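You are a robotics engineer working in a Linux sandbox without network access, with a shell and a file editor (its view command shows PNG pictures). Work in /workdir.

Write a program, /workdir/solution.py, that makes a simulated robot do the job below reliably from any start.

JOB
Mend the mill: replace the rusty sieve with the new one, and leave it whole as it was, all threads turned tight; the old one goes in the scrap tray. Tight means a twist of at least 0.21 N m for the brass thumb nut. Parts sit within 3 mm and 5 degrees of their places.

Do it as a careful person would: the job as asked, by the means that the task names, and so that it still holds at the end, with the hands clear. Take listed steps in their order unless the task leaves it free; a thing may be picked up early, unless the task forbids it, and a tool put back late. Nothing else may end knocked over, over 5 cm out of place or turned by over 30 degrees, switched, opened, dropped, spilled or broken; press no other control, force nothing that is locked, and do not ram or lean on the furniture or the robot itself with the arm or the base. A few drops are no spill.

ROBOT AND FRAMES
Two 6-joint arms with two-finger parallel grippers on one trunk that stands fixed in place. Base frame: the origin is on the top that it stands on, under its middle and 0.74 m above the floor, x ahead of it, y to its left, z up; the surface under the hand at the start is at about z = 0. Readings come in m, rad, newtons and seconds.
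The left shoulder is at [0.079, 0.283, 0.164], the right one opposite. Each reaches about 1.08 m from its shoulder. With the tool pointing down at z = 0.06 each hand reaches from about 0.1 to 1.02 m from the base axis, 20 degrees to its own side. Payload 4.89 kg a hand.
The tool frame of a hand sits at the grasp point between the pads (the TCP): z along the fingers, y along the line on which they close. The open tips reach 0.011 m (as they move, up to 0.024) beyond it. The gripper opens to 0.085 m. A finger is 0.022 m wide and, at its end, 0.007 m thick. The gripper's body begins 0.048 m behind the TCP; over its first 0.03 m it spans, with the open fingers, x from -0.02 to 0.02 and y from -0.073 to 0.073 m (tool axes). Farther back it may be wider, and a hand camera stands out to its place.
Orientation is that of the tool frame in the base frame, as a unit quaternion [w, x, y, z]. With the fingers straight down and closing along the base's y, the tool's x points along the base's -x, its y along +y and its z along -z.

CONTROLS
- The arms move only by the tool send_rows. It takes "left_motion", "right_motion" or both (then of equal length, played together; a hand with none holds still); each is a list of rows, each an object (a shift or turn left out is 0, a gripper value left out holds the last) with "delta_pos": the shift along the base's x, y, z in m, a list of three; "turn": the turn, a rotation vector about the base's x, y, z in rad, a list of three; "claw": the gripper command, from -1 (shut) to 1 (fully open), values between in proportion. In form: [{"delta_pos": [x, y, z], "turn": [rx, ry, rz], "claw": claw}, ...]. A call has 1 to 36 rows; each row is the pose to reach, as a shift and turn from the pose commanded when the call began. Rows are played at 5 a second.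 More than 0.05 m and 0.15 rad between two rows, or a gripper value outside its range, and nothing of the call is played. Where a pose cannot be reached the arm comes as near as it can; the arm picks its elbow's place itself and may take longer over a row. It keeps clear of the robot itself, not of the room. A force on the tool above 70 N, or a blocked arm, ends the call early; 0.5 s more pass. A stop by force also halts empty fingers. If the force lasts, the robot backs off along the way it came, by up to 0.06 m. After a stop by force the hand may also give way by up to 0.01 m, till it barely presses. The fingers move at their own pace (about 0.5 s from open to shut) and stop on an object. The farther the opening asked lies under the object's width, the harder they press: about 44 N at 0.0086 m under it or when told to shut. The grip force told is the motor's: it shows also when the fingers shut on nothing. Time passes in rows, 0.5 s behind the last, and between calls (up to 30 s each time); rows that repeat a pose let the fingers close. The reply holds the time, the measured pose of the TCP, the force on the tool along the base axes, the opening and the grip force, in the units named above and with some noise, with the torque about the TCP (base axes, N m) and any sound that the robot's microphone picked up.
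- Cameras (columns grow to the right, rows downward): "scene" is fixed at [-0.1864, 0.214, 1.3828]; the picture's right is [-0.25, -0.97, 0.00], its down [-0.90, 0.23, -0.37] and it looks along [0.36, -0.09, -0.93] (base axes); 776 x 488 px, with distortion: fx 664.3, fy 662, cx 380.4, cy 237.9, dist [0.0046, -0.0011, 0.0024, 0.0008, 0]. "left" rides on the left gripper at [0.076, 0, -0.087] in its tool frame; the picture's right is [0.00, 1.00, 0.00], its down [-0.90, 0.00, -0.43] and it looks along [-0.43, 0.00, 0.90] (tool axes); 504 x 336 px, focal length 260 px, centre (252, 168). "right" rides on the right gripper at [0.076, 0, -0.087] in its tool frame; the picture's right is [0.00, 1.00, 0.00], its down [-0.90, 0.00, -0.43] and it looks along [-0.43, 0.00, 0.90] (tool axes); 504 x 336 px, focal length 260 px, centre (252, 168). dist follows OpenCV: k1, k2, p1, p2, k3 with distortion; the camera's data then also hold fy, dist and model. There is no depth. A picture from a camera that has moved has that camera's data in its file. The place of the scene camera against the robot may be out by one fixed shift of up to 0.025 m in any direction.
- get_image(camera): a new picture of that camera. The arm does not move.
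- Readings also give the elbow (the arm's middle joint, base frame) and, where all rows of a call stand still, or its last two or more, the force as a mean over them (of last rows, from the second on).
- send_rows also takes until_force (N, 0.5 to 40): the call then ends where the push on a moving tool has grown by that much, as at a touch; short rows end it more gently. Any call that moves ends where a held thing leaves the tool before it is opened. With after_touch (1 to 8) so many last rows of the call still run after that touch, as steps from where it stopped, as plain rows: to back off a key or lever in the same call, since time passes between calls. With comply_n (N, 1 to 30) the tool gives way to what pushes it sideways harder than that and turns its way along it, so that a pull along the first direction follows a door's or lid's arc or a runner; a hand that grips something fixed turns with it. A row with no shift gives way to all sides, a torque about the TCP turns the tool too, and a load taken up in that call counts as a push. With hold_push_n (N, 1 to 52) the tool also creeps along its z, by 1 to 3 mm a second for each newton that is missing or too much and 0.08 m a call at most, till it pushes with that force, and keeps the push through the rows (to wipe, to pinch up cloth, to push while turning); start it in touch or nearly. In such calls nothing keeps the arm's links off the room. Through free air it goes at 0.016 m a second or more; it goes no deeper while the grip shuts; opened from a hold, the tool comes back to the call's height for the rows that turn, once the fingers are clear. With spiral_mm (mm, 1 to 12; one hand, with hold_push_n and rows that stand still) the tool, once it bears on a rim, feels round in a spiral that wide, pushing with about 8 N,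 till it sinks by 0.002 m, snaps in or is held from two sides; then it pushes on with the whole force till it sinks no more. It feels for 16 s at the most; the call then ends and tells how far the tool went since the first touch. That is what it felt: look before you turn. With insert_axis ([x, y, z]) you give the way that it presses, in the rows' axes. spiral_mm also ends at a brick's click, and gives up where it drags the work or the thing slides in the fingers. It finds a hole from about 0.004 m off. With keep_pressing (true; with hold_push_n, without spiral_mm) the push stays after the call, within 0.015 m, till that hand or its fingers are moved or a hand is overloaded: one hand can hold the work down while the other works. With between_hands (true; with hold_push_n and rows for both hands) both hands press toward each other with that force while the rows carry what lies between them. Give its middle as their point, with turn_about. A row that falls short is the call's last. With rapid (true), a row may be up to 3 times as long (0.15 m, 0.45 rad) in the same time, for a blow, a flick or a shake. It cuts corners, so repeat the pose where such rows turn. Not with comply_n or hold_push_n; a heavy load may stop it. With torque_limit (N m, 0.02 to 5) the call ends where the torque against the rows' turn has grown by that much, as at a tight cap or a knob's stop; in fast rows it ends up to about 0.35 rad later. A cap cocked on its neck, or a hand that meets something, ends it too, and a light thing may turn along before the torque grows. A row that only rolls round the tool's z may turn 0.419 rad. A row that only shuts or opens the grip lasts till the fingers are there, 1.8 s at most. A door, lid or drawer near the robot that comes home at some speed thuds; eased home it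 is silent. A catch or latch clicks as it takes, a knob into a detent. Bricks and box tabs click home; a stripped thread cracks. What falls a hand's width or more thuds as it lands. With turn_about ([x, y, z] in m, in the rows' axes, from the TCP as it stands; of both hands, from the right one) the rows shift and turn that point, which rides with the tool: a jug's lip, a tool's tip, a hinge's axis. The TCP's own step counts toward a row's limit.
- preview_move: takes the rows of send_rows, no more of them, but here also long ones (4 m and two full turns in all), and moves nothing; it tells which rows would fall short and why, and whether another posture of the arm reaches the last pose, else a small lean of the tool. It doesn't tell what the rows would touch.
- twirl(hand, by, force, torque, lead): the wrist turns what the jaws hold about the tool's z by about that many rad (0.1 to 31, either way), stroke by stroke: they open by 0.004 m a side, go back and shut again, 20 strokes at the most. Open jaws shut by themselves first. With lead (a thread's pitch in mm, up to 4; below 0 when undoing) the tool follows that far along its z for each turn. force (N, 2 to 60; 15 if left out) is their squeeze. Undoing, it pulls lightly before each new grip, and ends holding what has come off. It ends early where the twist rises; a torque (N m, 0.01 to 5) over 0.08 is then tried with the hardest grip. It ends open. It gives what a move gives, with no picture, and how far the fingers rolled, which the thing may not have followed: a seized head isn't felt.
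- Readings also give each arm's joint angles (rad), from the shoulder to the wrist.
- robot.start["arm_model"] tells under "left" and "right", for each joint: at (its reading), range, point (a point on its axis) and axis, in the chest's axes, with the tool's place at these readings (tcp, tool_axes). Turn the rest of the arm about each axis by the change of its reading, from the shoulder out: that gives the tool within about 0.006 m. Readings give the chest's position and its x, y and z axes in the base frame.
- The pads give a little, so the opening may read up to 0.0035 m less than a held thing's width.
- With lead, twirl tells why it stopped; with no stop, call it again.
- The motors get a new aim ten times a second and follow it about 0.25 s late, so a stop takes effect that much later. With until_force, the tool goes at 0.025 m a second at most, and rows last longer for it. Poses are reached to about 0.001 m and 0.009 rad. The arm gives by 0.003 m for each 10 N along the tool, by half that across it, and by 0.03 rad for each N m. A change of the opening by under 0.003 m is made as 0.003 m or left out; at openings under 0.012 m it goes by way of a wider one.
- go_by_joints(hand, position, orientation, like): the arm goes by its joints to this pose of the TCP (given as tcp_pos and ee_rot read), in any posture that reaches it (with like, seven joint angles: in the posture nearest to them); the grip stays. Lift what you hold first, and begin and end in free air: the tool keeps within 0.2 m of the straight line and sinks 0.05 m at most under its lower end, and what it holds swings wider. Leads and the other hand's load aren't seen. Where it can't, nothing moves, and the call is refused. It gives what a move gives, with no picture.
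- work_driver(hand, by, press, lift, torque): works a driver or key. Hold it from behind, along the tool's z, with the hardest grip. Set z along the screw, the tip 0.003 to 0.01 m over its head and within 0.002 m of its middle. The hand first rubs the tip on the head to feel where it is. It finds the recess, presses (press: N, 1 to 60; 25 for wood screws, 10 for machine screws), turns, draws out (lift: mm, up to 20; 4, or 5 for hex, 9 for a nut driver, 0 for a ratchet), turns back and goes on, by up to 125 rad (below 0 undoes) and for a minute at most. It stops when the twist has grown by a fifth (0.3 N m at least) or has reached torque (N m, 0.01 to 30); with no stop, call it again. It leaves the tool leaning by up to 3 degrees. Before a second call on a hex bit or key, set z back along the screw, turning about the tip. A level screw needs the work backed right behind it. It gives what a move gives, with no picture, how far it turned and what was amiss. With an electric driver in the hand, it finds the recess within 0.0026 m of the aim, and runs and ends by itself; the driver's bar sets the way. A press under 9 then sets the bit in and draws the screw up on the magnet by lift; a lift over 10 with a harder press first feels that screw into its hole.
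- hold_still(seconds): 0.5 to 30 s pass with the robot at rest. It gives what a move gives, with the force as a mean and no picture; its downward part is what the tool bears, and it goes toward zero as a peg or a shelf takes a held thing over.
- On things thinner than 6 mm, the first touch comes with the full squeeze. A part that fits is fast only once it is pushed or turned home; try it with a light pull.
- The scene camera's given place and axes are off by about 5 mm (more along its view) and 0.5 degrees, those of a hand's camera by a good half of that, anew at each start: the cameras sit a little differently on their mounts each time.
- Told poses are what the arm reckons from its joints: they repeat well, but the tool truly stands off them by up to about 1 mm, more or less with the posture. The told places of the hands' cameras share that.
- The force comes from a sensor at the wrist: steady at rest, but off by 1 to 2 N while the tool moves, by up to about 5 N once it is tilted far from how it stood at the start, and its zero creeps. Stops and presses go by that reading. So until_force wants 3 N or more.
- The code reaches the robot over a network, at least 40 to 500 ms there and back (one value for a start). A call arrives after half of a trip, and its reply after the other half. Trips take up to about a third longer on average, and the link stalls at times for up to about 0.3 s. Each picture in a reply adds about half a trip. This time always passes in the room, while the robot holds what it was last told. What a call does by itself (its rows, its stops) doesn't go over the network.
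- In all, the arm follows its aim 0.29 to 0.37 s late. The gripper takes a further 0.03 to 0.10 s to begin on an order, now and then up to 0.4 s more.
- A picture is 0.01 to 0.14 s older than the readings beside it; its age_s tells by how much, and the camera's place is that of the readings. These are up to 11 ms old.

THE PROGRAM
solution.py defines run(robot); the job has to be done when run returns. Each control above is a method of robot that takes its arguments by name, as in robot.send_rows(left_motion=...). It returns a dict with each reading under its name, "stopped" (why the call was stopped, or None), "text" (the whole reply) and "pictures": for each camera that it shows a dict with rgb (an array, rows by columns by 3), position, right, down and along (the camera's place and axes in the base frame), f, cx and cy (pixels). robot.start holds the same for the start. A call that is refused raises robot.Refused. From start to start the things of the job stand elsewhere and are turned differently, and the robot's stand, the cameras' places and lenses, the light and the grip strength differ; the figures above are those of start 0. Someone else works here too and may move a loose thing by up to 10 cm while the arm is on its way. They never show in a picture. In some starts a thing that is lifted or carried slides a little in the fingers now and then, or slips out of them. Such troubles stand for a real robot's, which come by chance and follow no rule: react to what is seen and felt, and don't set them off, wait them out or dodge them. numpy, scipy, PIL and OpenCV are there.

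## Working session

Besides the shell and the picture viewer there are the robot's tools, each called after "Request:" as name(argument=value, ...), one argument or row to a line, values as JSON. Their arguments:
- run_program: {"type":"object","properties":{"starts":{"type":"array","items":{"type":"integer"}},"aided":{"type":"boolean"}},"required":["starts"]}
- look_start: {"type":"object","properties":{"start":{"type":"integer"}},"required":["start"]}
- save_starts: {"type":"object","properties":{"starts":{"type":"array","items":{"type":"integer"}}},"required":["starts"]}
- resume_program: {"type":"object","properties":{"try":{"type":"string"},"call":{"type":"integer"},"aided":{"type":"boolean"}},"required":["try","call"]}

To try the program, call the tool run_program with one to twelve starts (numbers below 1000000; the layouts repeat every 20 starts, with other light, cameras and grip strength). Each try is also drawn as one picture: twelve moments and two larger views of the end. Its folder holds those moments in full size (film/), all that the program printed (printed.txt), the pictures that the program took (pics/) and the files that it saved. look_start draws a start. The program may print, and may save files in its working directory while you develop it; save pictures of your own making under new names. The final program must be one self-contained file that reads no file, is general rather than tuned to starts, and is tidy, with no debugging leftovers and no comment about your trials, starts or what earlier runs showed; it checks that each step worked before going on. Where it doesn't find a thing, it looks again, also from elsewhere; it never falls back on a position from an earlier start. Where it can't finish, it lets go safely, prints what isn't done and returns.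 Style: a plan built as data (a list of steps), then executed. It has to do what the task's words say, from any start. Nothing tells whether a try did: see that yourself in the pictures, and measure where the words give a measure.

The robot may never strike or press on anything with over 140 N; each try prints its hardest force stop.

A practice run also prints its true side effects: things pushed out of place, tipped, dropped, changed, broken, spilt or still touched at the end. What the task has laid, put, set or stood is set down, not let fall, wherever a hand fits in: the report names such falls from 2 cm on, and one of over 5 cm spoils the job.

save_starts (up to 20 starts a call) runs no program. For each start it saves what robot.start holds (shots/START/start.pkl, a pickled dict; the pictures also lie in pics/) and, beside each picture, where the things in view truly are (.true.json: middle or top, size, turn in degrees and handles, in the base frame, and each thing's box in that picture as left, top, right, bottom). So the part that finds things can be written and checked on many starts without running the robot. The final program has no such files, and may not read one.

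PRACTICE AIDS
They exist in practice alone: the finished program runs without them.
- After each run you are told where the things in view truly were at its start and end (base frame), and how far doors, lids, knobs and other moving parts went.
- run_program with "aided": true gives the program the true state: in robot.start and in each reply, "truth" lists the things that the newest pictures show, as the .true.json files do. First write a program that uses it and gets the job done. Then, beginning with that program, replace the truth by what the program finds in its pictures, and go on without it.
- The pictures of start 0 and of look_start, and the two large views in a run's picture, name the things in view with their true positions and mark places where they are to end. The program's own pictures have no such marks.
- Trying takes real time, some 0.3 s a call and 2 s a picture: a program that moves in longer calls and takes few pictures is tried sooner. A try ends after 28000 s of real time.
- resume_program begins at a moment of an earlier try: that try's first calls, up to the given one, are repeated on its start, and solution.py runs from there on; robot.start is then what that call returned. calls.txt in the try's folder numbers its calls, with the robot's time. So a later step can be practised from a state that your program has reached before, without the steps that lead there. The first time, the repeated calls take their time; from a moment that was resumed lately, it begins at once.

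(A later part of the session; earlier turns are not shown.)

```bash
cd /workdir && cat src/40_arm.py src/50_room.py
```

```text
# ---------------------------------------------------------------- the arms

SAFE_Z = 0.215      # with the TCP this high, the hand is clear of all things of the job
STANDOFF = 0.04     # the last stretch to a grip runs along the fingers
HEADROOM = 0.02     # a load is carried this much higher than needed, in case it slides in the fingers
WRIST_RADIUS = 0.065

# The palm, the body of the gripper, its plug, its camera and the wrist, as boxes in the tool frame.
HAND_BOXES = np.array([((-0.020, -0.038, -0.078), (0.020, 0.038, -0.048)),
                       ((-0.030, -0.038, -0.100), (0.030, 0.038, -0.078)),
                       ((-0.038, -0.038, -0.200), (0.038, 0.038, -0.100)),
                       ((-0.055, -0.018, -0.122), (-0.030, 0.018, -0.085)),
                       ((0.030, -0.015, -0.135), (0.098, 0.015, -0.084)),
                       ((-0.070, -0.070, -0.320), (0.070, 0.070, -0.190))])


def hand_gap(tools, width, cloud, floor=-np.inf):
    """The least distance that the hand, at any of the tool poses, keeps from the cloud and the floor."""
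    boxes = np.vstack([finger_boxes(width), HAND_BOXES])
    local = tools.inverse(cloud).reshape(-1, 3)
    local = local[np.abs(local[:, :2]).max(1) < 0.13]
    gaps = [np.linalg.norm(np.maximum(np.maximum(low - local, local - high), 0), axis=1).min(initial=0.03)
            for low, high in boxes]
    return min(*gaps, tools(np.vstack([corners_of(box) for box in boxes]))[..., 2].min() - floor)


class Trouble(Exception):
    """Something did not go as it should. The step may be tried again."""


class Dropped(Trouble):
    """The part has left the fingers."""


@dataclass
class Load:
    shape: Shape
    grip: Grip
    pose: Pose      # in the tool frame


class Arm:
    """One arm: its last readings, the pose that it was told to take, and its moves."""

    def __init__(self, robot, side):
        self.robot, self.side, self.sign = robot, side, 1 if side == 'left' else -1
        self.read(robot.start)
        self.aim = self.pose
        self.eye = self.pose.inverse @ told_camera(robot.start['pictures'][side])
        self.mount = np.zeros(6)
        self.load = None
        self.base = np.array(robot.start['arm_model'][side]['point'][0])
        self.middle_yaw = -30 * self.sign
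        self.home = Pose((0.42, 0.42 * self.sign, 0.36), DOWNWARD)

    def read(self, reply):
        w, *vector = reply[f'{self.side}_ee_rot']
        self.pose = Pose(reply[f'{self.side}_tcp_pos'], Rotation.from_quat([*vector, w]).as_matrix())
        self.width = reply[f'{self.side}_width']
        self.force = np.array(reply[f'{self.side}_contact_force'])
        self.wrist = -self.sign * reply[f'{self.side}_joint angles'][6]

    def yaw_of(self, tools):
        """The hand's turn about the vertical, counted the way round that the wrist can go."""
        r = tools.r @ DOWNWARD
        yaw = bearing((r[..., 0, 0] + r[..., 1, 1], r[..., 1, 0] - r[..., 0, 1]))
        return self.middle_yaw + wrap(yaw - self.middle_yaw)

    def wrist_joints(self, tools):
        """The middles of the three joints of the wrist."""
        along = tools.r[..., 2]
        last = tools.p - 0.242 * along
        aside = np.degrees(np.arcsin(0.134 / np.maximum(level_distance(last, self.base), 0.134)))
        axis = polar(1, bearing((last - self.base).T) + self.sign * aside + 90)
        middle = last - 0.100 * unit(np.cross(along, axis))
        return np.array([middle + 0.127 * self.sign * axis, middle, last])

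    def strain(self, tools):
        """How awkward the tool poses are for this arm."""
        lean, twist = 180 - tools.tilt, np.abs(self.yaw_of(tools) - self.middle_yaw)
        nearest, _, lowest = self.wrist_joints(tools).min(0).T
        cost = ((np.maximum(lean - 30, 0) / 30) ** 2 + 0.3 * (twist / 150) ** 2 - 2 * self.sign * tools.p[..., 1]
                + 20 * np.maximum(0.08 - nearest, 0))
        return np.where((lean > 70) | (twist > 150) | (lowest < BOARD_Z + WRIST_RADIUS), np.inf, cost)

    def route(self, start, goal, step, sweep=8):
        """Poses that lead from start to goal, at most step and sweep degrees apart."""
        yaws = np.array([self.yaw_of(start), self.yaw_of(goal)])
        leans = rotation_vector(turn(UP, -yaws) @ np.array([start.r, goal.r]) @ DOWNWARD)
        angle = np.ptp(yaws) + np.degrees(np.linalg.norm(leans[1] - leans[0]))
        count = int(np.ceil(max(np.linalg.norm(goal.p - start.p) / step, angle / sweep, 1)))
        shares = np.linspace([1, 0], [0, 1], count + 1)[1:]
        return list(Pose(shares @ [start.p, goal.p], turn(UP, shares @ yaws) @ rotation(shares @ leans) @ DOWNWARD))

    def rows(self, poses):
        rows, last = [], np.zeros(3)
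        for pose in poses:
            short = rotation_vector(pose.r @ self.aim.r.T)
            last = min(short, short - 2 * np.pi * unit(short), key=lambda vector: np.linalg.norm(vector - last))
            rows.append({'delta_pos': (pose.p - self.aim.p).tolist(), 'turn': last.tolist()})
        return rows

    def reaches(self, waypoints):
        legs = zip([self.aim, *waypoints], waypoints)
        rows = self.rows([pose for start, goal in legs for pose in self.route(start, goal, 0.3, 45)])
        try:
            return 'every row is in reach' in self.robot.preview_move(**{f'{self.side}_motion': rows})['text']
        except self.robot.Refused:
            return False

    def send(self, poses, width=None, **options):
        """Play the poses as one call. Tells whether the last one was reached."""
        claw = {} if width is None else {'claw': float(np.clip(2 * width / 0.085 - 1, -1, 1))}
        reply = self.robot.send_rows(**{f'{self.side}_motion': [row | claw for row in self.rows(poses)]}, **options)
        self.read(reply)
        miss = self.pose.inverse @ poses[-1]
        arrived = not (reply['stopped'] or 'hold_push_n' in options or np.linalg.norm(miss.p) > 0.008
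                       or np.linalg.norm(rotation_vector(miss.r)) > 0.1)
        self.aim = poses[-1] if arrived else self.pose
        if self.load and ('left the tool' in (reply['stopped'] or '') or not self.grips(self.load.grip)):
            raise Dropped(f'the {self.load.shape.name} slipped out of the fingers')
        return arrived

    def grips(self, grip):
        return max(grip.thickness - 0.0055, 0.0005) < self.width < grip.thickness + 0.005

    def move(self, goal, step=0.04, width=None, **options):
        """Go straight to the goal. Tells whether it was reached."""
        poses = self.route(self.aim, goal, step) + [goal]
        return all(self.send(poses[first:first + 36], width, **options) for first in range(0, len(poses), 36))

    def go(self, goal, step=0.04, width=None, **options):
        if not self.move(goal, step, width, **options):
            raise Trouble(f'the {self.side} hand was held up on its way')

    def rise(self):
        if self.aim.z < SAFE_Z - 0.002:
            self.move(self.aim.at_height(SAFE_Z), 0.03)

    def travel(self, goal, width=None):
        """Up to the safe height, across, and warily down to the goal."""
        self.rise()
        self.go(goal.at_height(max(goal.z, SAFE_Z)), width=width)
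        if goal.z < SAFE_Z:
            self.go(goal, 0.01, until_force=6)

    @property
    def parked(self):
        return np.linalg.norm(self.aim.p - self.home.p) < 0.02

    def park(self):
        if not self.parked:
            self.travel(self.home)

    def trim(self, goal):
        """Take out what the arm misses the goal by."""
        if level_distance(self.pose.p, goal.p) > 0.0005:
            self.aim = Pose(self.pose.p, goal.r)
            self.go(goal, 0.01)

    def sink(self, z):
        """Lower the load along the post till the TCP is at z, feeling round for the hole where it bears on a rim."""
        for attempt in range(9):
            before = self.pose.z
            self.move(self.aim.at_height(z - 0.007), 0.003, until_force=6 if attempt else 3.5)
            note(f'sink above seat {(self.pose.z - z) * 1000:.1f}')  #DEV
            if self.pose.z < z + 0.0045:
                return True
            if self.pose.z > before - 0.001:
                self.send([self.aim] * 5, hold_push_n=5, spiral_mm=4, insert_axis=[0, 0, -1])
                if self.pose.z > before - 0.003:
                    break
        return False

    def jaws(self, width):
        self.send([self.aim], width)

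    def roll(self, angle, pace=0.4, advance=0.0, **options):
        """Turn about the fingers' axis by angle (rad, clockwise from above) while advancing along it."""
        shares = np.linspace(0, 1, 2 + int(abs(angle) / pace))[1:]
        return self.send([self.aim @ Pose(advance * share * UP, rotation(angle * share * UP)) for share in shares],
                         **options)

    def twirl(self, **options):
        reply = self.robot.twirl(hand=self.side, **options)
        self.read(reply)
        self.aim = self.pose
        return reply['text']

    def looking_at(self, point, distance, yaw, lean):
        """The tool pose that shows the point in the middle of the camera's picture."""
        axes = pointing_down(self.middle_yaw - self.sign * yaw, lean)
        return Pose(point - axes @ self.eye(distance * UP), axes)

# ---------------------------------------------------------------- the work place

# Keep-out face beyond the mill, where the leaflet stands, and the patch of board kept for loose parts.
BEYOND = lattice((0, 0.36, 0.135), 0.015) @ np.array([X, Y, UP + 0.37 * X]) + (WORK_DEPTH, 0, 0.135)
SPOTS = lattice((0.06, 0.26, 0), 0.02) + (0.10, 0, BOARD_Z)


class Room:
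    """Where the things are believed to be, and the grips and ways that have room among them."""

    def __init__(self):
        self.places = {}
        self.origin = None

    @property
    def mill(self):
        return self.places[MILL]

    def cloud(self, without=None):
        bodies = [pose(shape.body) for shape, pose in self.places.items() if shape is not without]
        return np.vstack([self.origin + BEYOND, *bodies])

    def on_post(self, pose):
        return level_distance(pose.p, self.mill.p) < 0.005 and pose.tilt < 8 and pose.z > 0.04

    def assembly(self):
        return [shape for shape, pose in self.places.items() if shape is MILL or self.on_post(pose)]

    def shift_mill(self, point):
        """Put the mill, with all that is on its post, on the vertical through the point."""
        shift = (point - self.mill.p) * (1, 1, 0)
        for shape in self.assembly():
            self.places[shape] += shift

    def in_bowl(self, shape, pose):
        middle = pose(shape.middle)
        return level_distance(middle, self.mill.p) < RIM_RADIUS and middle[2] > 0.045

    def in_tray(self, points):
        return np.abs(self.places[TRAY].inverse(points)[..., :2]).max() < 0.075

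    def floor(self, point):
        """The height of the board, or of the tray's floor, under the point."""
        return TRAY_FLOOR_Z if self.in_tray(point) else BOARD_Z

    def stood(self, shape, pose):
        """The pose made exactly upright on what bears it, or None if the part isn't standing so."""
        if self.on_post(pose):
            heights = [np.clip(pose.z, shape.seat, shape.seat + THREAD_LENGTH * (shape is NUT))]
        else:
            heights = [self.floor(pose.p), 0.0]
        for z in heights:
            if np.radians(pose.tilt) * shape.radius < 0.005 and abs(pose.z - z) < 0.004:
                return upright(pose.at_height(z).p, pose.yaw)
        return None

    def clearance(self, shape, points):
        """How far the points are from all things but the part, as seen from above."""
        return cKDTree(self.cloud(shape)[:, :2]).query(points[..., :2])[0]

    def free_spots(self, shape, count=3):
        """Spots on the board for the part: roomy, near, and rather not on the side of the mill's handle."""
        spots = self.origin + SPOTS
        room = self.clearance(shape, spots) - shape.radius
        merit = (np.minimum(room, 0.05) - 0.05 * level_distance(spots, self.places[shape].p)
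                 - 0.03 * (SPOTS[:, 1] * self.mill.r[1, 0] > -0.01))
        chosen = []
        for spot in spots[np.argsort(-merit)]:
            if len(chosen) < count and all(level_distance(spot, other) > 0.05 for other in chosen):
                chosen.append(spot)
        return chosen

    def grip_room(self, arm, shape, grip, pose, tool):
        """The gap that the arm keeps from other things on its way to or from the tool pose at a part."""
        standoff, body, others = tool.backed(STANDOFF), pose(shape.body), self.cloud(shape)
        floor = 0.0005 + (self.floor(tool.p) if body[:, 2].min() > BOARD_Z / 2 else 0.0)
        near = Pose.stack([tool, tool.backed(STANDOFF / 2)])
        rises = np.arange(0, max(SAFE_Z - standoff.z, 0.01), 0.03)
        far = Pose.stack([standoff + rise * UP for rise in rises])
        gap = np.inf
        for tools in (near, far):
            gap = min(gap, hand_gap(tools, grip.opening, others))
            if gap <= 0 or hand_gap(tools, grip.opening, body, floor) < 0.0005:
                return 0.0
        held = Pose.stack([pose @ grip.tool])
        shutting = (hand_gap(near[:1], width, others) for width in np.arange(grip.thickness, grip.opening, 0.008))
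        if hand_gap(held, grip.thickness + 0.002, body) < 0.0005 or min(shutting) <= 0:
            return 0.0
        joints = arm.wrist_joints(tool + -0.015 * UP)[:2, None]
        return min(gap, np.linalg.norm(others - joints, axis=2).min() - WRIST_RADIUS)

    def way(self, arm, load, start, rest):
        """Tool poses that take the load from the tool pose start to above its rest: (way out, pose above), or None."""
        shape, end = load.shape, rest @ load.pose.inverse
        body, others = load.pose(shape.body), self.cloud(load.shape)
        tree = cKDTree(others)

        def lifted(tool, level):
            return tool + max(level - tool(body)[:, 2].min(), 0.001) * UP

        def crowding(*corners):
            tools = Pose.stack([pose for a, b in zip(corners, corners[1:]) for pose in arm.route(a, b, 0.006)])
            points = tools(body[::2])
            gaps = np.r_[tree.query(points, distance_upper_bound=0.007)[0].ravel(),
                         points[..., 2].min() - BOARD_Z + 0.007, hand_gap(tools[::3], load.grip.thickness, others)]
            return np.maximum(0.006 - gaps, 0).sum()

        if not self.on_post(rest) and crowding(end + 0.008 * UP, end + 0.06 * UP) > 0:
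            return None
        over_post = self.in_bowl(shape, start @ load.pose) or self.on_post(rest)
        for level in np.array([0.05, 0.09, 0.13, POST_TOP + 0.008, 0.19, 0.22])[3 * over_post:]:
            exits = [[lifted(start, level)]]
            if not self.on_post(start @ load.pose) and crowding(start, *exits[0]) > 0:
                for rise, shift, degrees in product((0.006, 0.03), (0.02, 0.05), range(0, 360, 45)):
                    aside = start + polar(shift, degrees, rise)
                    exits.append([start + rise * UP, aside, lifted(aside, level)])
            out = min(exits, key=lambda poses: crowding(start, *poses) + 0.002 * len(poses))
            if crowding(out[-1], lifted(end, level)) == 0:
                return [*out[:-1], lifted(out[-1], level + HEADROOM)], lifted(end, level + HEADROOM)
        return None
```

```bash
cd /workdir && sed -n 1,340p src/60_job.py
```

```text
# ---------------------------------------------------------------- the job

LOOKS = [(-30, 25), (-135, 0), (-15, 0), (105, 0)]      # yaw from the middle of the wrist's range, and lean
SLANTS = [(yaw, -25) for yaw in (0, 120, -120, 60, -60, 150, -150, 90, -90, 30, -30)]
LOOKOUTS = [(0.30, 0.0), (0.35, -0.25), (0.35, 0.25), (0.55, 0.0)]
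SURE = 0.45             # the least merit of a match that is believed
MILL_SURE = 0.6         # the same for the mill
FOUND = 0.55            # the same for a lost part, which may lie anywhere and any way up
CERTAIN = 0.7           # with this merit, the search for a lost part goes no further
WRIST_SWING = 2.6       # rad to either side in a stroke on the nut
NUT_TORQUE = 0.33       # N m, well over the 0.21 that count as tight


class Job:
    def __init__(self, robot):
        self.robot, self.room = robot, Room()
        self.places = self.room.places
        self.left, self.right = self.arms = Arm(robot, 'left'), Arm(robot, 'right')
        self.holder = None          # the arm that holds the mill by its handle
        self.lost = set()           # things that have to be looked for
        self.brought = {}           # for each part, the goal at which it was last set down and seen
        self.crank_yaw = None
        self.setbacks = 0           # troubles in the present step
        self.chance = np.random.default_rng(0)

    # -------- looking

    def arm_for(self, point):
        return self.left if point[1] > self.room.mill.p[1] + 0.03 and self.holder is not self.left else self.right

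    def use(self, arm):
        for other in self.arms:
            if other not in (arm, self.holder):
                other.park()

    def view(self, arm):
        picture = self.robot.get_image(camera=arm.side)['pictures'][arm.side]
        return View(picture, arm.pose, arm.width, arm.mount, self.places.get(MILL))

    def look(self, arm, pose):
        self.use(arm)
        arm.travel(pose, width=0.085)
        return self.view(arm)

    def look_round(self, arm, point, distance, looks=LOOKS):
        """Pictures of the point from those sides that show it, each from as near to distance as there is room."""
        self.use(arm)
        cloud = self.room.cloud()
        for look in looks:
            poses = (arm.looking_at(point, distance + extra, *look) for extra in np.arange(0, 0.2, 0.03))
            pose = next((pose for pose in poses if hand_gap(
                Pose.stack([pose + rise * UP for rise in (0, 0.04, 0.08)]), 0.085, cloud, BOARD_Z) > 0.02), None)
            if (pose and past_bowl(self.room.mill, pose(arm.eye.p), point)
                    and arm.reaches([pose.at_height(max(pose.z, SAFE_Z)), pose])):
                yield self.look(arm, pose)

    def screen(self, view, shape):
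        """Mask those pieces of other things that may hide the part or be taken for it."""
        for other, pose in self.places.items():
            for points in other.screens if other is not shape and other not in self.lost else ():
                view.mask(pose(points))
        return view

    def find_mill(self):
        for x, y in LOOKOUTS:
            arm, point = self.left if y > 0 else self.right, np.array([x, y, 0])
            view = self.look(arm, arm.looking_at(point, 0.48, *LOOKS[0]))
            match = search(MILL, [view], Pose(point), (0.15, 0.24, 0))
            note('mill', MILL, match)  #DEV
            if match.merit > MILL_SURE:
                self.places[MILL], self.room.origin = match.pose, match.pose.p
                return
        raise Trouble('the mill was not found')

    def check_mill(self):
        """See that the mill still stands, and follow it if it was moved."""
        centre = self.room.mill(RIM_Z * UP)
        for view in self.look_round(self.right, centre, 0.38):
            match = search(MILL, [view], self.room.mill, (0.12, 0.12, 0))
            note('mill', MILL, match)  #DEV
            if match.merit > MILL_SURE:
                if level_distance(match.pose.p, centre) > 0.008:
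                    self.room.shift_mill(match.pose.p)
                    self.sight_handle([view])
                return
        raise Trouble('the mill does not stand where it stood')

    def calibrate(self, side):
        """Find how the hand's camera truly sits, from pictures of the mill taken from all round."""
        arm = getattr(self, side)
        views = list(self.look_round(arm, self.room.mill(0.145 * UP), 0.182))
        if len(views) < 3:
            raise Trouble('the mill can not be looked at from all round')
        mill = search(MILL, views, self.room.mill, (0.012, 0.012, 0)).pose

        def scene(numbers):
            for view in views:
                view.camera = view.told @ Pose().nudged(numbers[:6])
            pose = mill + [*numbers[6:], 0]
            return [(view, shape, pose + shape.seat * UP) for view in views for shape in (MILL, NUT)]

        numbers = snap(scene, [0.003, 0.003, 0.004, 0.005, 0.005, 0.005, 0.003, 0.003], (12, 8, 5, 4, 3, 2, 2))
        mill = scene(numbers)[0][2]
        crank = search(CRANK, views, mill + CRANK.seat * UP, (0, 0, 0), yaws=range(0, 360, 2))
        note(f'calib {np.round(numbers * 1000, 1)}', MILL, Match(mill, merits(MILL, views, Pose.stack([mill]))[0]))  #DEV
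        note('calib', CRANK, crank)  #DEV
        if min(merits(MILL, views, Pose.stack([mill]))[0], crank.merit) < SURE:
            raise Trouble('the pictures of the mill do not agree')
        arm.mount, self.crank_yaw = numbers[:6], crank.pose.yaw
        self.places.update({MILL: mill, CRANK: crank.pose})
        for shape in (NUT, OLD_SIEVE):
            self.places[shape] = Pose(mill(shape.seat * UP))

    def sight_handle(self, views):
        """Turn the model of the mill so that its x points to the red handle. Tells whether that was seen."""
        degrees = np.arange(0, 360, 0.25)
        points = self.room.mill.p + polar(np.arange(0.14, 0.19, 0.005)[:, None], degrees, HANDLE_Z)
        red = np.max([view.tint('red', points)[0] for view in views], 0).mean(0)
        weights = np.maximum(red - red.max() / 2, 0) * (np.abs(wrap(degrees - degrees[red.argmax()])) < 15)
        if red.max() > 0.6:
            self.places[MILL] = upright(self.room.mill.p, bearing(weights @ polar(1, degrees)))
        note(f'handle {red.max():.2f}', MILL, Match(self.places[MILL], 0))  #DEV
        return red.max() > 0.6

    def sight_tray(self, view, centre, half):
        rough = search(TRAY, [view], Pose([*centre[:2], TRAY_FLOOR_Z]), half, yaws=range(0, 90, 15))
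        match = search(TRAY, [view], rough.pose, (0.012, 0.012, 0), yaws=range(-12, 13, 3))
        note('tray', TRAY, match)  #DEV
        if match.merit > SURE:
            self.places[TRAY] = match.pose
        return match.merit > SURE

    def survey(self):
        """Find the mill's handle, the tray and the new sieve."""
        views = []
        for view in self.look_round(self.left, self.room.origin + (0.03, 0, RIM_Z), 0.385):
            views.append(view)
            if TRAY not in self.places:
                self.sight_tray(view, self.room.origin, (0.15, 0.33, 0))
            if self.sight_handle(views) and TRAY in self.places:
                break
        else:
            raise Trouble('the tray or the handle of the mill was not found')
        match = search(NEW_SIEVE, views, Pose(self.room.origin + BOARD_Z * UP), (0.2, 0.33, 0))
        note('survey', NEW_SIEVE, match)  #DEV
        self.places[NEW_SIEVE] = match.pose
        if match.merit < SURE:
            self.lost.add(NEW_SIEVE)
            self.locate(NEW_SIEVE)

    def confirm(self, arm, shape, needed=True):
        """Check the part's place in a new picture, if it shows there, and better it."""
        view, pose = self.view(arm), self.places[shape]
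        if not self.room.on_post(pose):
            self.screen(view, shape)
        if view.sees(view.outline(shape, pose)[0]).mean() < 0.35:
            note('confirm: hidden')  #DEV
            return
        if pose.tilt < 0.1:
            match = search(shape, [view], pose, (0.012, 0.012, 0), range(-24, 25, 4) if shape.yaw_shows else (0,))
        else:
            match = refine(shape, [view], [pose], [0.001] * 3 + [0.015] * 3)
        note('confirm', shape, match)  #DEV
        if match.merit > SURE:
            if self.room.on_post(pose):
                self.room.shift_mill(match.pose.p)
            self.places[shape] = match.pose
        elif needed and (pose.tilt < 0.1 or match.merit < 0.6 * SURE):
            self.lost.add(shape)
            raise Trouble(f'the {shape.name} is not where it was expected')

    def glimpses(self, shape, point, distance):
        looks = self.look_round(self.arm_for(point), point, distance, LOOKS + SLANTS)
        return [self.screen(view, shape) for view in islice(looks, 4)]

    def seek(self, shape, point):
        """The best match of the part round the point, hunted for from afar and then from near by."""
        views = self.glimpses(shape, point, 0.27)
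        if len(views) < 2:
            return Match(Pose(), 0.0)
        match = hunt(shape, views, np.array([*point[:2], 0.08]), (0.18, 0.18, 0.08), self.chance)
        note('hunt far', shape, match)  #DEV
        if match.merit < SURE:
            return match
        self.places[shape], middle, reach = match.pose, match.pose(shape.middle), 0.012 + 0.6 * shape.size
        near = self.glimpses(shape, middle, 0.12 + reach)
        views += near
        match = max(hunt(shape, views, middle, (reach,) * 3, self.chance) for _ in range(2))
        note('hunt near', shape, match)  #DEV
        stood = self.room.stood(shape, match.pose)
        return Match(search(shape, views, stood, (0, 0, 0)).pose if stood else match.pose, match.merit * bool(near))

    def locate(self, shape):
        """Look for a lost part: where it was last, then in the mill, all over the board, and under the mill."""
        if shape not in self.lost:
            return
        mill, last = self.room.mill, self.places[shape].at_height(0.0)
        points = [np.array([*last(shape.middle)[:2], RIM_Z]), mill(RIM_Z * UP),
                  *(self.room.origin + (0.08, y, RIM_Z) for y in (-0.2, 0.2)),
                  *mill(polar(0.06, np.array([60, 180, 300]), 0.02))]
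        if level_distance(points[0], points[1]) < 0.06:
            del points[1]
        best = Match(last, FOUND)
        for point in points:
            self.places[shape] = best.pose
            best = max(best, self.seek(shape, point))
            if best.merit > CERTAIN:
                break
        self.places[shape] = best.pose
        if best.pose is last:
            raise Trouble(f'the {shape.name} was not found')
        self.lost.remove(shape)

    # -------- goals: each gives the poses in which a part may be put down

    def aside(self, shape):
        yaws = self.crank_yaw + ALL_ROUND
        return Pose.stack([upright(spot, yaw) for spot in self.room.free_spots(shape) for yaw in yaws])

    def tray(self, shape):
        centre = self.places[TRAY].p
        for view in self.look_round(self.arm_for(centre), centre, 0.38):
            if self.sight_tray(view, centre, (0.12, 0.12, 0)):
                return Pose.stack([upright(self.places[TRAY].p, yaw) for yaw in ALL_ROUND])
        raise Trouble('the scrap tray was not found')

    def post(self, shape):
        place = self.room.mill((shape.seat + THREAD_LENGTH * (shape is NUT)) * UP)
        return Pose.stack([upright(place, yaw) for yaw in ([self.crank_yaw] if shape is CRANK else ALL_ROUND)])

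    # -------- choosing

    def options(self, shape, rests, holds):
        """The (arm, grip) holds, each with each of its rests, handiest first. Setbacks shuffle them somewhat."""
        pose, options = self.places[shape], []
        for arm, grip in holds:
            take = pose @ grip.entry
            cost = 0.0 if arm.load else grip.effort(pose) + arm.strain(take) + 0.4 * arm.parked
            if cost < np.inf:
                places = rests(grip)
                leave = places @ grip.tool
                costs = (cost + arm.strain(leave) + np.abs(arm.yaw_of(leave) - arm.yaw_of(take)) / 900
                         + 2 * level_distance(places.p, pose.p)
                         + 0.3 * max(self.setbacks - 1, 0) * self.chance.random())
                options += [(costs[k], arm, grip, places, k) for k in np.flatnonzero(costs < np.inf)]
        return [option[1:] for option in sorted(options, key=lambda option: option[0])]

    def choices(self, shape, rests, holds):
        """The (arm, grip, rest) for which there is room and reach, roomiest and handiest first."""
        pose, options = self.places[shape], self.options(shape, rests, holds)

        def approach(arm, grip):
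            standoff = (pose @ grip.entry).backed(STANDOFF)
            return [] if arm.load else [standoff.at_height(max(standoff.z, SAFE_Z)), standoff, pose @ grip.entry]

        @lru_cache(None)
        def fitted(grip, play):
            return grip if grip.hoists else replace(grip, play=play)

        @lru_cache(None)
        def room(arm, grip):
            return np.inf if arm.load else self.room.grip_room(arm, shape, grip, pose, pose @ grip.entry)

        @lru_cache(None)
        def gets(arm, grip):
            self.use(arm)
            return arm.load or arm.reaches(approach(arm, grip))

        for margin, play in ((0.005, 0.018), (0.002, 0.018), (0.0005, 0.010)):
            takes = ((arm, fitted(grip, play), places[k]) for arm, grip, places, k in options
                     if room(arm, fitted(grip, play)) > margin and gets(arm, grip))
            moves = ((arm, grip, rest) for arm, grip, rest in islice(takes, 600)
                     if self.room.grip_room(arm, shape, grip, rest, rest @ grip.tool) > margin)
            for arm, grip, rest in islice(moves, 30):
                start, leave = grip.hoisted(shape, pose) @ grip.tool, rest @ grip.tool
                way = self.room.way(arm, Load(shape, grip, grip.tool.inverse), start, rest)
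                if way and arm.reaches([*approach(arm, grip), *way[0], way[1], leave, leave.backed(STANDOFF)]):
                    note(f'choose {arm.side} margin {margin} thick {grip.thickness} cost {grip.cost:.2f} take {arm.yaw_of(start):.0f}/{180 - start.tilt:.0f} leave {arm.yaw_of(leave):.0f}/{180 - leave.tilt:.0f} exits {len(way[0])}', shape, Match(rest, 0))  #DEV
                    yield arm, grip, rest

    def choose_aside(self, shape, holds):
        """Choose a move to a free spot that leaves the part upright, or else as near to upright as may be.
        Left on its side, its top points away from the mill, where there is room to stand it up."""
        spots = self.aside(shape)
        for tilt in shape.rest_tilts:
            def rests(grip):
                tipped = Pose(r=turn(unit(np.cross(grip.tool.r[:, 2], -UP)), tilt))
                places = spots @ (tipped + [*-tipped(shape.middle * UP)[:2], -tipped(shape.body)[:, 2].min()])
                outward = places.r[:, 1, 2] * np.sign(places.p[:, 1] - self.room.mill.p[1])
                return places[outward > 0.6] if 80 < tilt < 150 else places

            for choice in self.choices(shape, rests if tilt else lambda grip: spots, holds):
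                return choice
        raise Trouble(f'there is no room to move the {shape.name}')

    # -------- handling

    def take(self, arm, shape, grip):
        def entry():
            return self.places[shape] @ grip.entry

        self.use(arm)
        for least_height in (SAFE_Z, 0.0):
            standoff = entry().backed(STANDOFF)
            arm.travel(standoff.at_height(max(standoff.z, least_height)), grip.opening)
            self.confirm(arm, shape)
        arm.trim(entry().backed(STANDOFF))
        self.brought.pop(shape, None)
        self.lost.add(shape)
        if arm.move(entry(), 0.01, until_force=5):
            arm.trim(entry())
        if np.linalg.norm(arm.pose.p - entry().p) > 0.004:
            raise Trouble(f'the fingers did not get to the {shape.name}')
        if grip.hoists:
            self.places[shape] = grip.hoisted(shape, self.places[shape])
            arm.go(self.places[shape] @ grip.tool, 0.004, until_force=6)
        arm.jaws(grip.squeeze)
        if not arm.grips(grip):
            raise Trouble(f'the fingers did not get the {shape.name}')
        self.lost.remove(shape)
        self.confirm(arm, shape, needed=grip.hoists)
        arm.load = Load(shape, grip, arm.pose.inverse @ self.places[shape])

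    def lift(self, arm, poses):
        """Draw the load out along the poses. Where it binds or takes the mill along, go back and yield sideways."""
        shift, stops, before = np.zeros(3), 0, arm.force
        for pose in poses:
            start = arm.aim + -shift
            while not arm.move(pose + shift, 0.005, until_force=5) or arm.force[2] < before[2] - 4.5:
                note(f'lift binds {arm.force - before}')  #DEV
                stops += 1
                shift += np.clip(0.0003 * (arm.force - before), -0.002, 0.002) * (1, 1, 0)
                arm.move(start + shift, 0.005, until_force=10)
                if stops > 4:
                    raise Trouble(f'the {self.abandon(arm).name} is stuck')

    def convey(self, arm, rest):
        """Take the load to above its rest. It is looked at once it is up, and lifted further if it has slid."""
        for _ in range(4):
            way = self.room.way(arm, arm.load, arm.aim, rest)
```

```bash
cd /workdir && sed -n 340,670p src/60_job.py
```

```text
            way = self.room.way(arm, arm.load, arm.aim, rest)
            if not way:
                break
            if len(way[0]) == 1 and way[0][0].z < arm.aim.z + 0.005:
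                return arm.go(way[1], 0.03)
            self.lift(arm, way[0])
            self.sight_load(arm)
        raise Trouble(f'there is no way for the {arm.load.shape.name}')

    def carry(self, arm, rest, goal):
        """Take the load to its rest, put it down there and let go. If it was or is tilted, it is looked at anew."""
        shape, level = arm.load.shape, max((arm.pose @ arm.load.pose).tilt, rest.tilt) < 3
        self.convey(arm, rest)
        if goal is Job.post:
            self.thread(arm, rest)
        else:
            self.set_down(arm, (rest @ arm.load.pose.inverse).z)
        self.release(arm)
        if level:
            self.places[shape] = upright([*self.places[shape].p[:2], rest.z], self.places[shape].yaw)
            self.confirm(arm, shape)
        else:
            self.lost.add(shape)
            self.locate(shape)
        if self.places[shape].tilt < 0.1:
            self.brought[shape] = goal

    def set_down(self, arm, z):
        """Lower the load till it is borne, as is expected with the TCP at z."""
        arm.move(arm.aim.at_height(min(arm.aim.z, z + 0.035)), 0.02)
        arm.move(arm.aim.at_height(min(arm.aim.z, z + 0.010)), 0.005, until_force=4)
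        for _ in range(4):
            before = arm.pose.z
            arm.move(arm.aim.at_height(z - 0.013), 0.002, until_force=3.5)
            if arm.pose.z < z + 0.003 or arm.pose.z > before - 0.002:
                return

    def sight_load(self, arm):
        """See whether the load has slid in the fingers. Gives the picture, with the load masked."""
        view, load = self.view(arm), arm.load
        expected = arm.pose @ load.pose
        held = search(load.shape, [view], expected + -0.012 * UP, (0.002, 0.002, 0.018),
                      range(-12, 13, 4) if load.shape.yaw_shows else (0,), height_doubt=0.003)
        note(f'held {np.round((held.pose.p - expected.p) * 1000, 1)}', load.shape, held)  #DEV
        if held.merit > SURE and np.linalg.norm(held.pose(load.shape.middle) - expected(load.shape.middle)) > 0.003:
            load.pose = arm.pose.inverse @ held.pose
        view.mask((arm.pose @ load.pose)(load.shape.body))
        return view

    def sight_post(self, arm):
        """With the load hovering over the post, see just where both are."""
        view = self.sight_load(arm)
        mill = search(MILL, [view], self.room.mill, (0.015, 0.015, 0))
        if mill.merit < SURE:
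            raise Trouble('the mill is not where it was expected')
        self.room.shift_mill(mill.pose.p)
        shapes = [shape for shape in self.room.assembly() if shape is not arm.load.shape]
        shift = snap(lambda numbers: [(view, shape, self.places[shape] + [*numbers, 0]) for shape in shapes],
                     [0.003, 0.003], (6, 4, 3, 2, 2))
        self.room.shift_mill(self.room.mill.p + [*shift, 0])
        note('hover', MILL, Match(self.room.mill, mill.merit))  #DEV

    def thread(self, arm, rest):
        """Slip the load over the post, down to its rest."""
        arm.move(arm.aim + -HEADROOM * UP, 0.005, until_force=4)
        for _ in range(3):
            hover = arm.aim
            self.sight_post(arm)
            held = arm.pose @ arm.load.pose
            twist = turn(UP, wrap(rest.yaw - held.yaw) * arm.load.shape.yaw_shows)
            seated = Pose(self.room.mill(rest.z * UP) + twist @ (arm.pose.p - held.p), twist @ arm.aim.r)
            above = seated + (POST_TOP + 0.005 - rest.z) * UP
            arm.go(above, 0.01)
            arm.trim(above)
            if arm.sink(seated.z):
                return
            self.lift(arm, [arm.aim.at_height(hover.z + 0.004)])
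        raise Trouble(f'the {arm.load.shape.name} does not go onto the post')

    def release(self, arm):
        load, arm.load = arm.load, None
        self.places[load.shape] = arm.pose @ load.pose
        arm.jaws(load.grip.opening)
        arm.move(arm.aim.backed(STANDOFF), 0.015)

    def abandon(self, arm):
        """Let go of the load where it is. It will have to be looked for."""
        shape = arm.load.shape
        self.lost.add(shape)
        self.release(arm)
        return shape

    def lay_aside(self, arm):
        shape = arm.load.shape
        self.places[shape] = arm.aim @ arm.load.grip.tool.inverse
        self.carry(arm, self.choose_aside(shape, [(arm, arm.load.grip)])[2], Job.aside)

    def advance(self, shape, goal):
        """One move of the part: to its goal or, where it has to be stood up or got clear first, to the board."""
        holds, choice = list(product(self.arms, shape.grips)), None
        if goal is not Job.aside and self.places[shape].tilt < 0.1:
            rests = goal(self, shape)
            choice = next(self.choices(shape, lambda grip: rests, holds), None)
        arm, grip, rest = choice or self.choose_aside(shape, holds)
        self.take(arm, shape, grip)
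        self.carry(arm, rest, goal if choice else Job.aside)

    def fish_out_nut(self, bearer):
        """Take the part onto which the nut has fallen out of the bowl, and tip the nut off it onto the board."""
        pose = self.places[bearer]
        brink = polar(0.055, bearing(pose.inverse(self.places[NUT](NUT.middle))), -0.003)
        tips = [Pose(r=turn(unit(np.cross(UP, brink)), degrees)) @ Pose(-brink) for degrees in range(0, 61, 6)]
        spots = self.aside(bearer)
        rests = spots[self.room.clearance(bearer, (spots @ tips[0])(bearer.body)).min(1) > 0.02] @ tips[-1]
        for arm, grip, rest in self.choices(bearer, lambda grip: rests, product(self.arms, bearer.grips)):
            spot = rest @ tips[-1].inverse
            if self.room.way(arm, Load(bearer, grip, grip.tool.inverse), pose @ grip.tool, spot @ tips[0]):
                break
        else:
            raise Trouble(f'there is no room to tip the nut off the {bearer.name}')
        self.take(arm, bearer, grip)
        self.lost.add(NUT)
        self.convey(arm, spot @ tips[0])
        self.places[NUT] = spot
        if not arm.move(spot @ tips[0] @ arm.load.pose.inverse, 0.01, until_force=5):
            arm.go(arm.aim + 0.004 * UP)
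        level = arm.aim
        tools = [level @ arm.load.pose @ tips[0].inverse @ tip @ arm.load.pose.inverse for tip in tips]
        arm.send(tools + tools[-1:] * 5, until_force=8)
        arm.go(arm.aim + 0.03 * UP, 0.005)
        arm.go(level + 0.08 * UP, 0.01)
        self.lay_aside(arm)

    def bring(self, shape, goal):
        """Take the part to its goal, and first see to what stands in the way of that."""
        for _ in range(8):
            if self.brought.get(shape) is goal:
                return
            self.locate(shape)
            pose, topmost = self.places[shape], max(self.room.assembly(), key=lambda part: part.seat)
            missing = [part for part in (NEW_SIEVE, CRANK)
                       if part.seat < shape.seat and self.brought.get(part) is not Job.post]
            if shape is NUT and pose.z < RIM_Z and self.room.in_bowl(NUT, pose) and topmost not in (MILL, NUT):
                self.fish_out_nut(topmost)
            elif goal is Job.post and missing:
                self.bring(shape, Job.aside)
                self.bring(missing[0], Job.post)
            else:
                self.advance(shape, goal)
        if self.brought.get(shape) is not goal:
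            raise Trouble(f'the {shape.name} could not be brought into place')

    def scrap(self, shape):
        """Bring the part to the scrap tray, and see that it lies inside."""
        self.bring(shape, Job.tray)
        self.tray(shape)
        if not self.room.in_tray(self.places[shape](shape.body)):
            del self.brought[shape]
            raise Trouble(f'the {shape.name} does not lie inside the tray')

    # -------- the thumb nut

    def hold_handle(self):
        arm = self.left if self.room.mill.r[1, 0] > 0 else self.right

        def tool():
            return Pose(self.room.mill((0.168, 0, HANDLE_Z)), pointing_down(self.room.mill.yaw - 180, -20)).backed(0.008)

        self.use(arm)
        arm.travel(tool().backed(0.055), width=0.055)
        if not self.sight_handle([self.view(arm)]):
            raise Trouble('the handle is not where it was expected')
        arm.go(tool().backed(0.055), 0.01)
        arm.go(tool(), 0.01, until_force=5)
        self.holder = arm
        arm.jaws(0.020)
        if not 0.0205 < arm.width < 0.030:
            raise Trouble('the fingers did not get the handle')

    def free_handle(self):
        arm, self.holder = self.holder, None
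        if arm:
            arm.jaws(0.05)
            arm.move(arm.aim.backed(0.06), 0.02)
            arm.park()

    def grip_nut(self, yaw):
        """Hold the mill with one hand and grip the nut from above with the other."""
        self.hold_handle()
        arm, nut = self.right if self.holder is self.left else self.left, self.places[NUT]
        tool = Pose(nut.p + 0.028 * UP, pointing_down(arm.middle_yaw + yaw))
        grip = Grip(nut.inverse @ tool, 0.032, 0.0)
        self.take(arm, NUT, grip)
        return arm

    def regrip_nut(self, arm, wrist):
        load, arm.load = arm.load, None
        self.places[NUT] = arm.pose @ load.pose
        arm.jaws(0.042)
        arm.roll(wrist - arm.wrist)
        arm.jaws(load.grip.squeeze)
        arm.load = Load(NUT, load.grip, load.grip.tool.inverse)

    def unscrew(self):
        self.locate(NUT)
        if not self.room.on_post(self.places[NUT]):
            return
        arm = self.grip_nut(-130)
        lead = PITCH / (2 * np.pi)
        arm.roll(-0.6, pace=0.12, advance=-0.6 * lead)
        for _ in range(14):
            angle = -WRIST_SWING - arm.wrist
            arm.roll(angle, advance=angle * lead)
            low = arm.aim
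            if (low @ arm.load.pose).z > NUT.seat + 0.6 * THREAD_LENGTH:
                if arm.move(low + 0.005 * UP, 0.001, until_force=3):
                    self.free_handle()
                    self.lay_aside(arm)
                    return
                arm.go(low)
            self.regrip_nut(arm, WRIST_SWING)
        self.release(arm)
        raise Trouble('the nut does not come off')

    def screw(self):
        self.locate(NUT)
        if not self.room.on_post(self.places[NUT]):
            self.brought.pop(NUT, None)
            self.bring(NUT, Job.post)
        arm = self.grip_nut(145)
        arm.move(arm.aim + -0.002 * UP, 0.001, until_force=3)
        for _ in range(12):
            angle, left = WRIST_SWING - arm.wrist, (arm.aim @ arm.load.pose).z - NUT.seat
            advance = np.clip(angle * PITCH / (2 * np.pi), 0, max(left + 0.001, 0))
            if not arm.roll(angle, 0.4 if left > 0.0025 else 0.2, advance, torque_limit=0.15):
                break
            self.regrip_nut(arm, -WRIST_SWING)
        load, arm.load = arm.load, None
        tight = any('rose to the torque' in arm.twirl(by=3.0, force=30, torque=NUT_TORQUE, lead=PITCH * 1000)
                    for _ in range(3))
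        self.places[NUT] = upright((arm.pose @ load.pose).p)
        arm.jaws(load.grip.opening)
        arm.move(arm.aim.backed(STANDOFF), 0.015)
        self.free_handle()
        if not tight:
            raise Trouble('the nut does not get tight')

    def inspect(self):
        """See that the crank and the nut sit at their heights."""
        views = list(self.look_round(self.right, self.room.mill(0.145 * UP), 0.182, LOOKS[1:]))
        for shape in (NUT, CRANK):
            seated = upright(self.room.mill(shape.seat * UP), self.crank_yaw)
            match = search(shape, views, seated, (0.006, 0.006, 0.009), range(-30, 31, 5) if shape.yaw_shows else (0,), 0.003)
            note('inspect', shape, match)  #DEV
            if match.merit < SURE or abs(match.pose.z - shape.seat) > 0.003:
                raise Trouble(f'the {shape.name} is not seated')

    # -------- getting clear

    def let_go(self):
        """After a trouble: put down what is held, and take the hands away from the work."""
        for arm in self.arms:
            if arm is self.holder:
                continue
            if arm.load and arm.grips(arm.load.grip) and not self.holder:
                with suppress(Trouble):
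                    self.lay_aside(arm)
            if arm.load:
                if arm.grips(arm.load.grip):
                    with suppress(Trouble):
                        arm.move(arm.aim.at_height(0.02), 0.004, until_force=4)
                self.abandon(arm)
            elif arm.aim.z < SAFE_Z - 0.002:
                arm.jaws(max(arm.width + 0.008, 0.038))
                arm.move(arm.aim.backed(STANDOFF), 0.01, until_force=8)
            arm.rise()
        self.free_handle()

    def park(self):
        for arm in sorted(self.arms, key=lambda arm: -np.linalg.norm(arm.aim.p - arm.home.p)):
            arm.park()


PLAN = [
    ('clear the view', Job.park),
    ('find the mill', Job.find_mill),
    ('sight in the right camera', Job.calibrate, 'right'),
    ('sight in the left camera', Job.calibrate, 'left'),
    ('find the handle, the tray and the new sieve', Job.survey),
    ('unscrew the thumb nut', Job.unscrew),
    ('lay the thumb nut aside', Job.bring, NUT, Job.aside),
    ('lay the crank aside', Job.bring, CRANK, Job.aside),
    ('put the rusty sieve in the scrap tray', Job.scrap, OLD_SIEVE),
    ('seat the new sieve', Job.bring, NEW_SIEVE, Job.post),
    ('put the crank back', Job.bring, CRANK, Job.post),
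    ('put the thumb nut on the post', Job.bring, NUT, Job.post),
    ('screw the thumb nut tight', Job.screw),
    ('inspect the mill', Job.inspect),
    ('take the hands away', Job.park),
]
ATTEMPTS = 8


def attempt(job, title, action, *arguments):
    """Do one step of the plan, starting it anew after each trouble. Tells whether it got done."""
    for job.setbacks in range(ATTEMPTS):
        try:
            if job.setbacks and MILL in job.places:
                job.check_mill()
            action(job, *arguments)
            return True
        except (Trouble, job.robot.Refused) as trouble:
            print(f'{title}: {trouble}')
            note(f'!!!!! {title}: {trouble}')  #DEV
            with suppress(Trouble, job.robot.Refused):
                job.let_go()
    return False


def run(robot):
    robot = Spy(robot)  #DEV
    job = Job(robot)
    spy_on(job)  #DEV
    for number, step in enumerate(PLAN):
        note(f'===== {step[0]}')  #DEV
        if not attempt(job, *step):
            with suppress(Trouble, robot.Refused):
                job.park()
            print('Not done:', '; '.join(title for title, *_ in PLAN[number:]))
            return
    print('The mill is mended.')
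```

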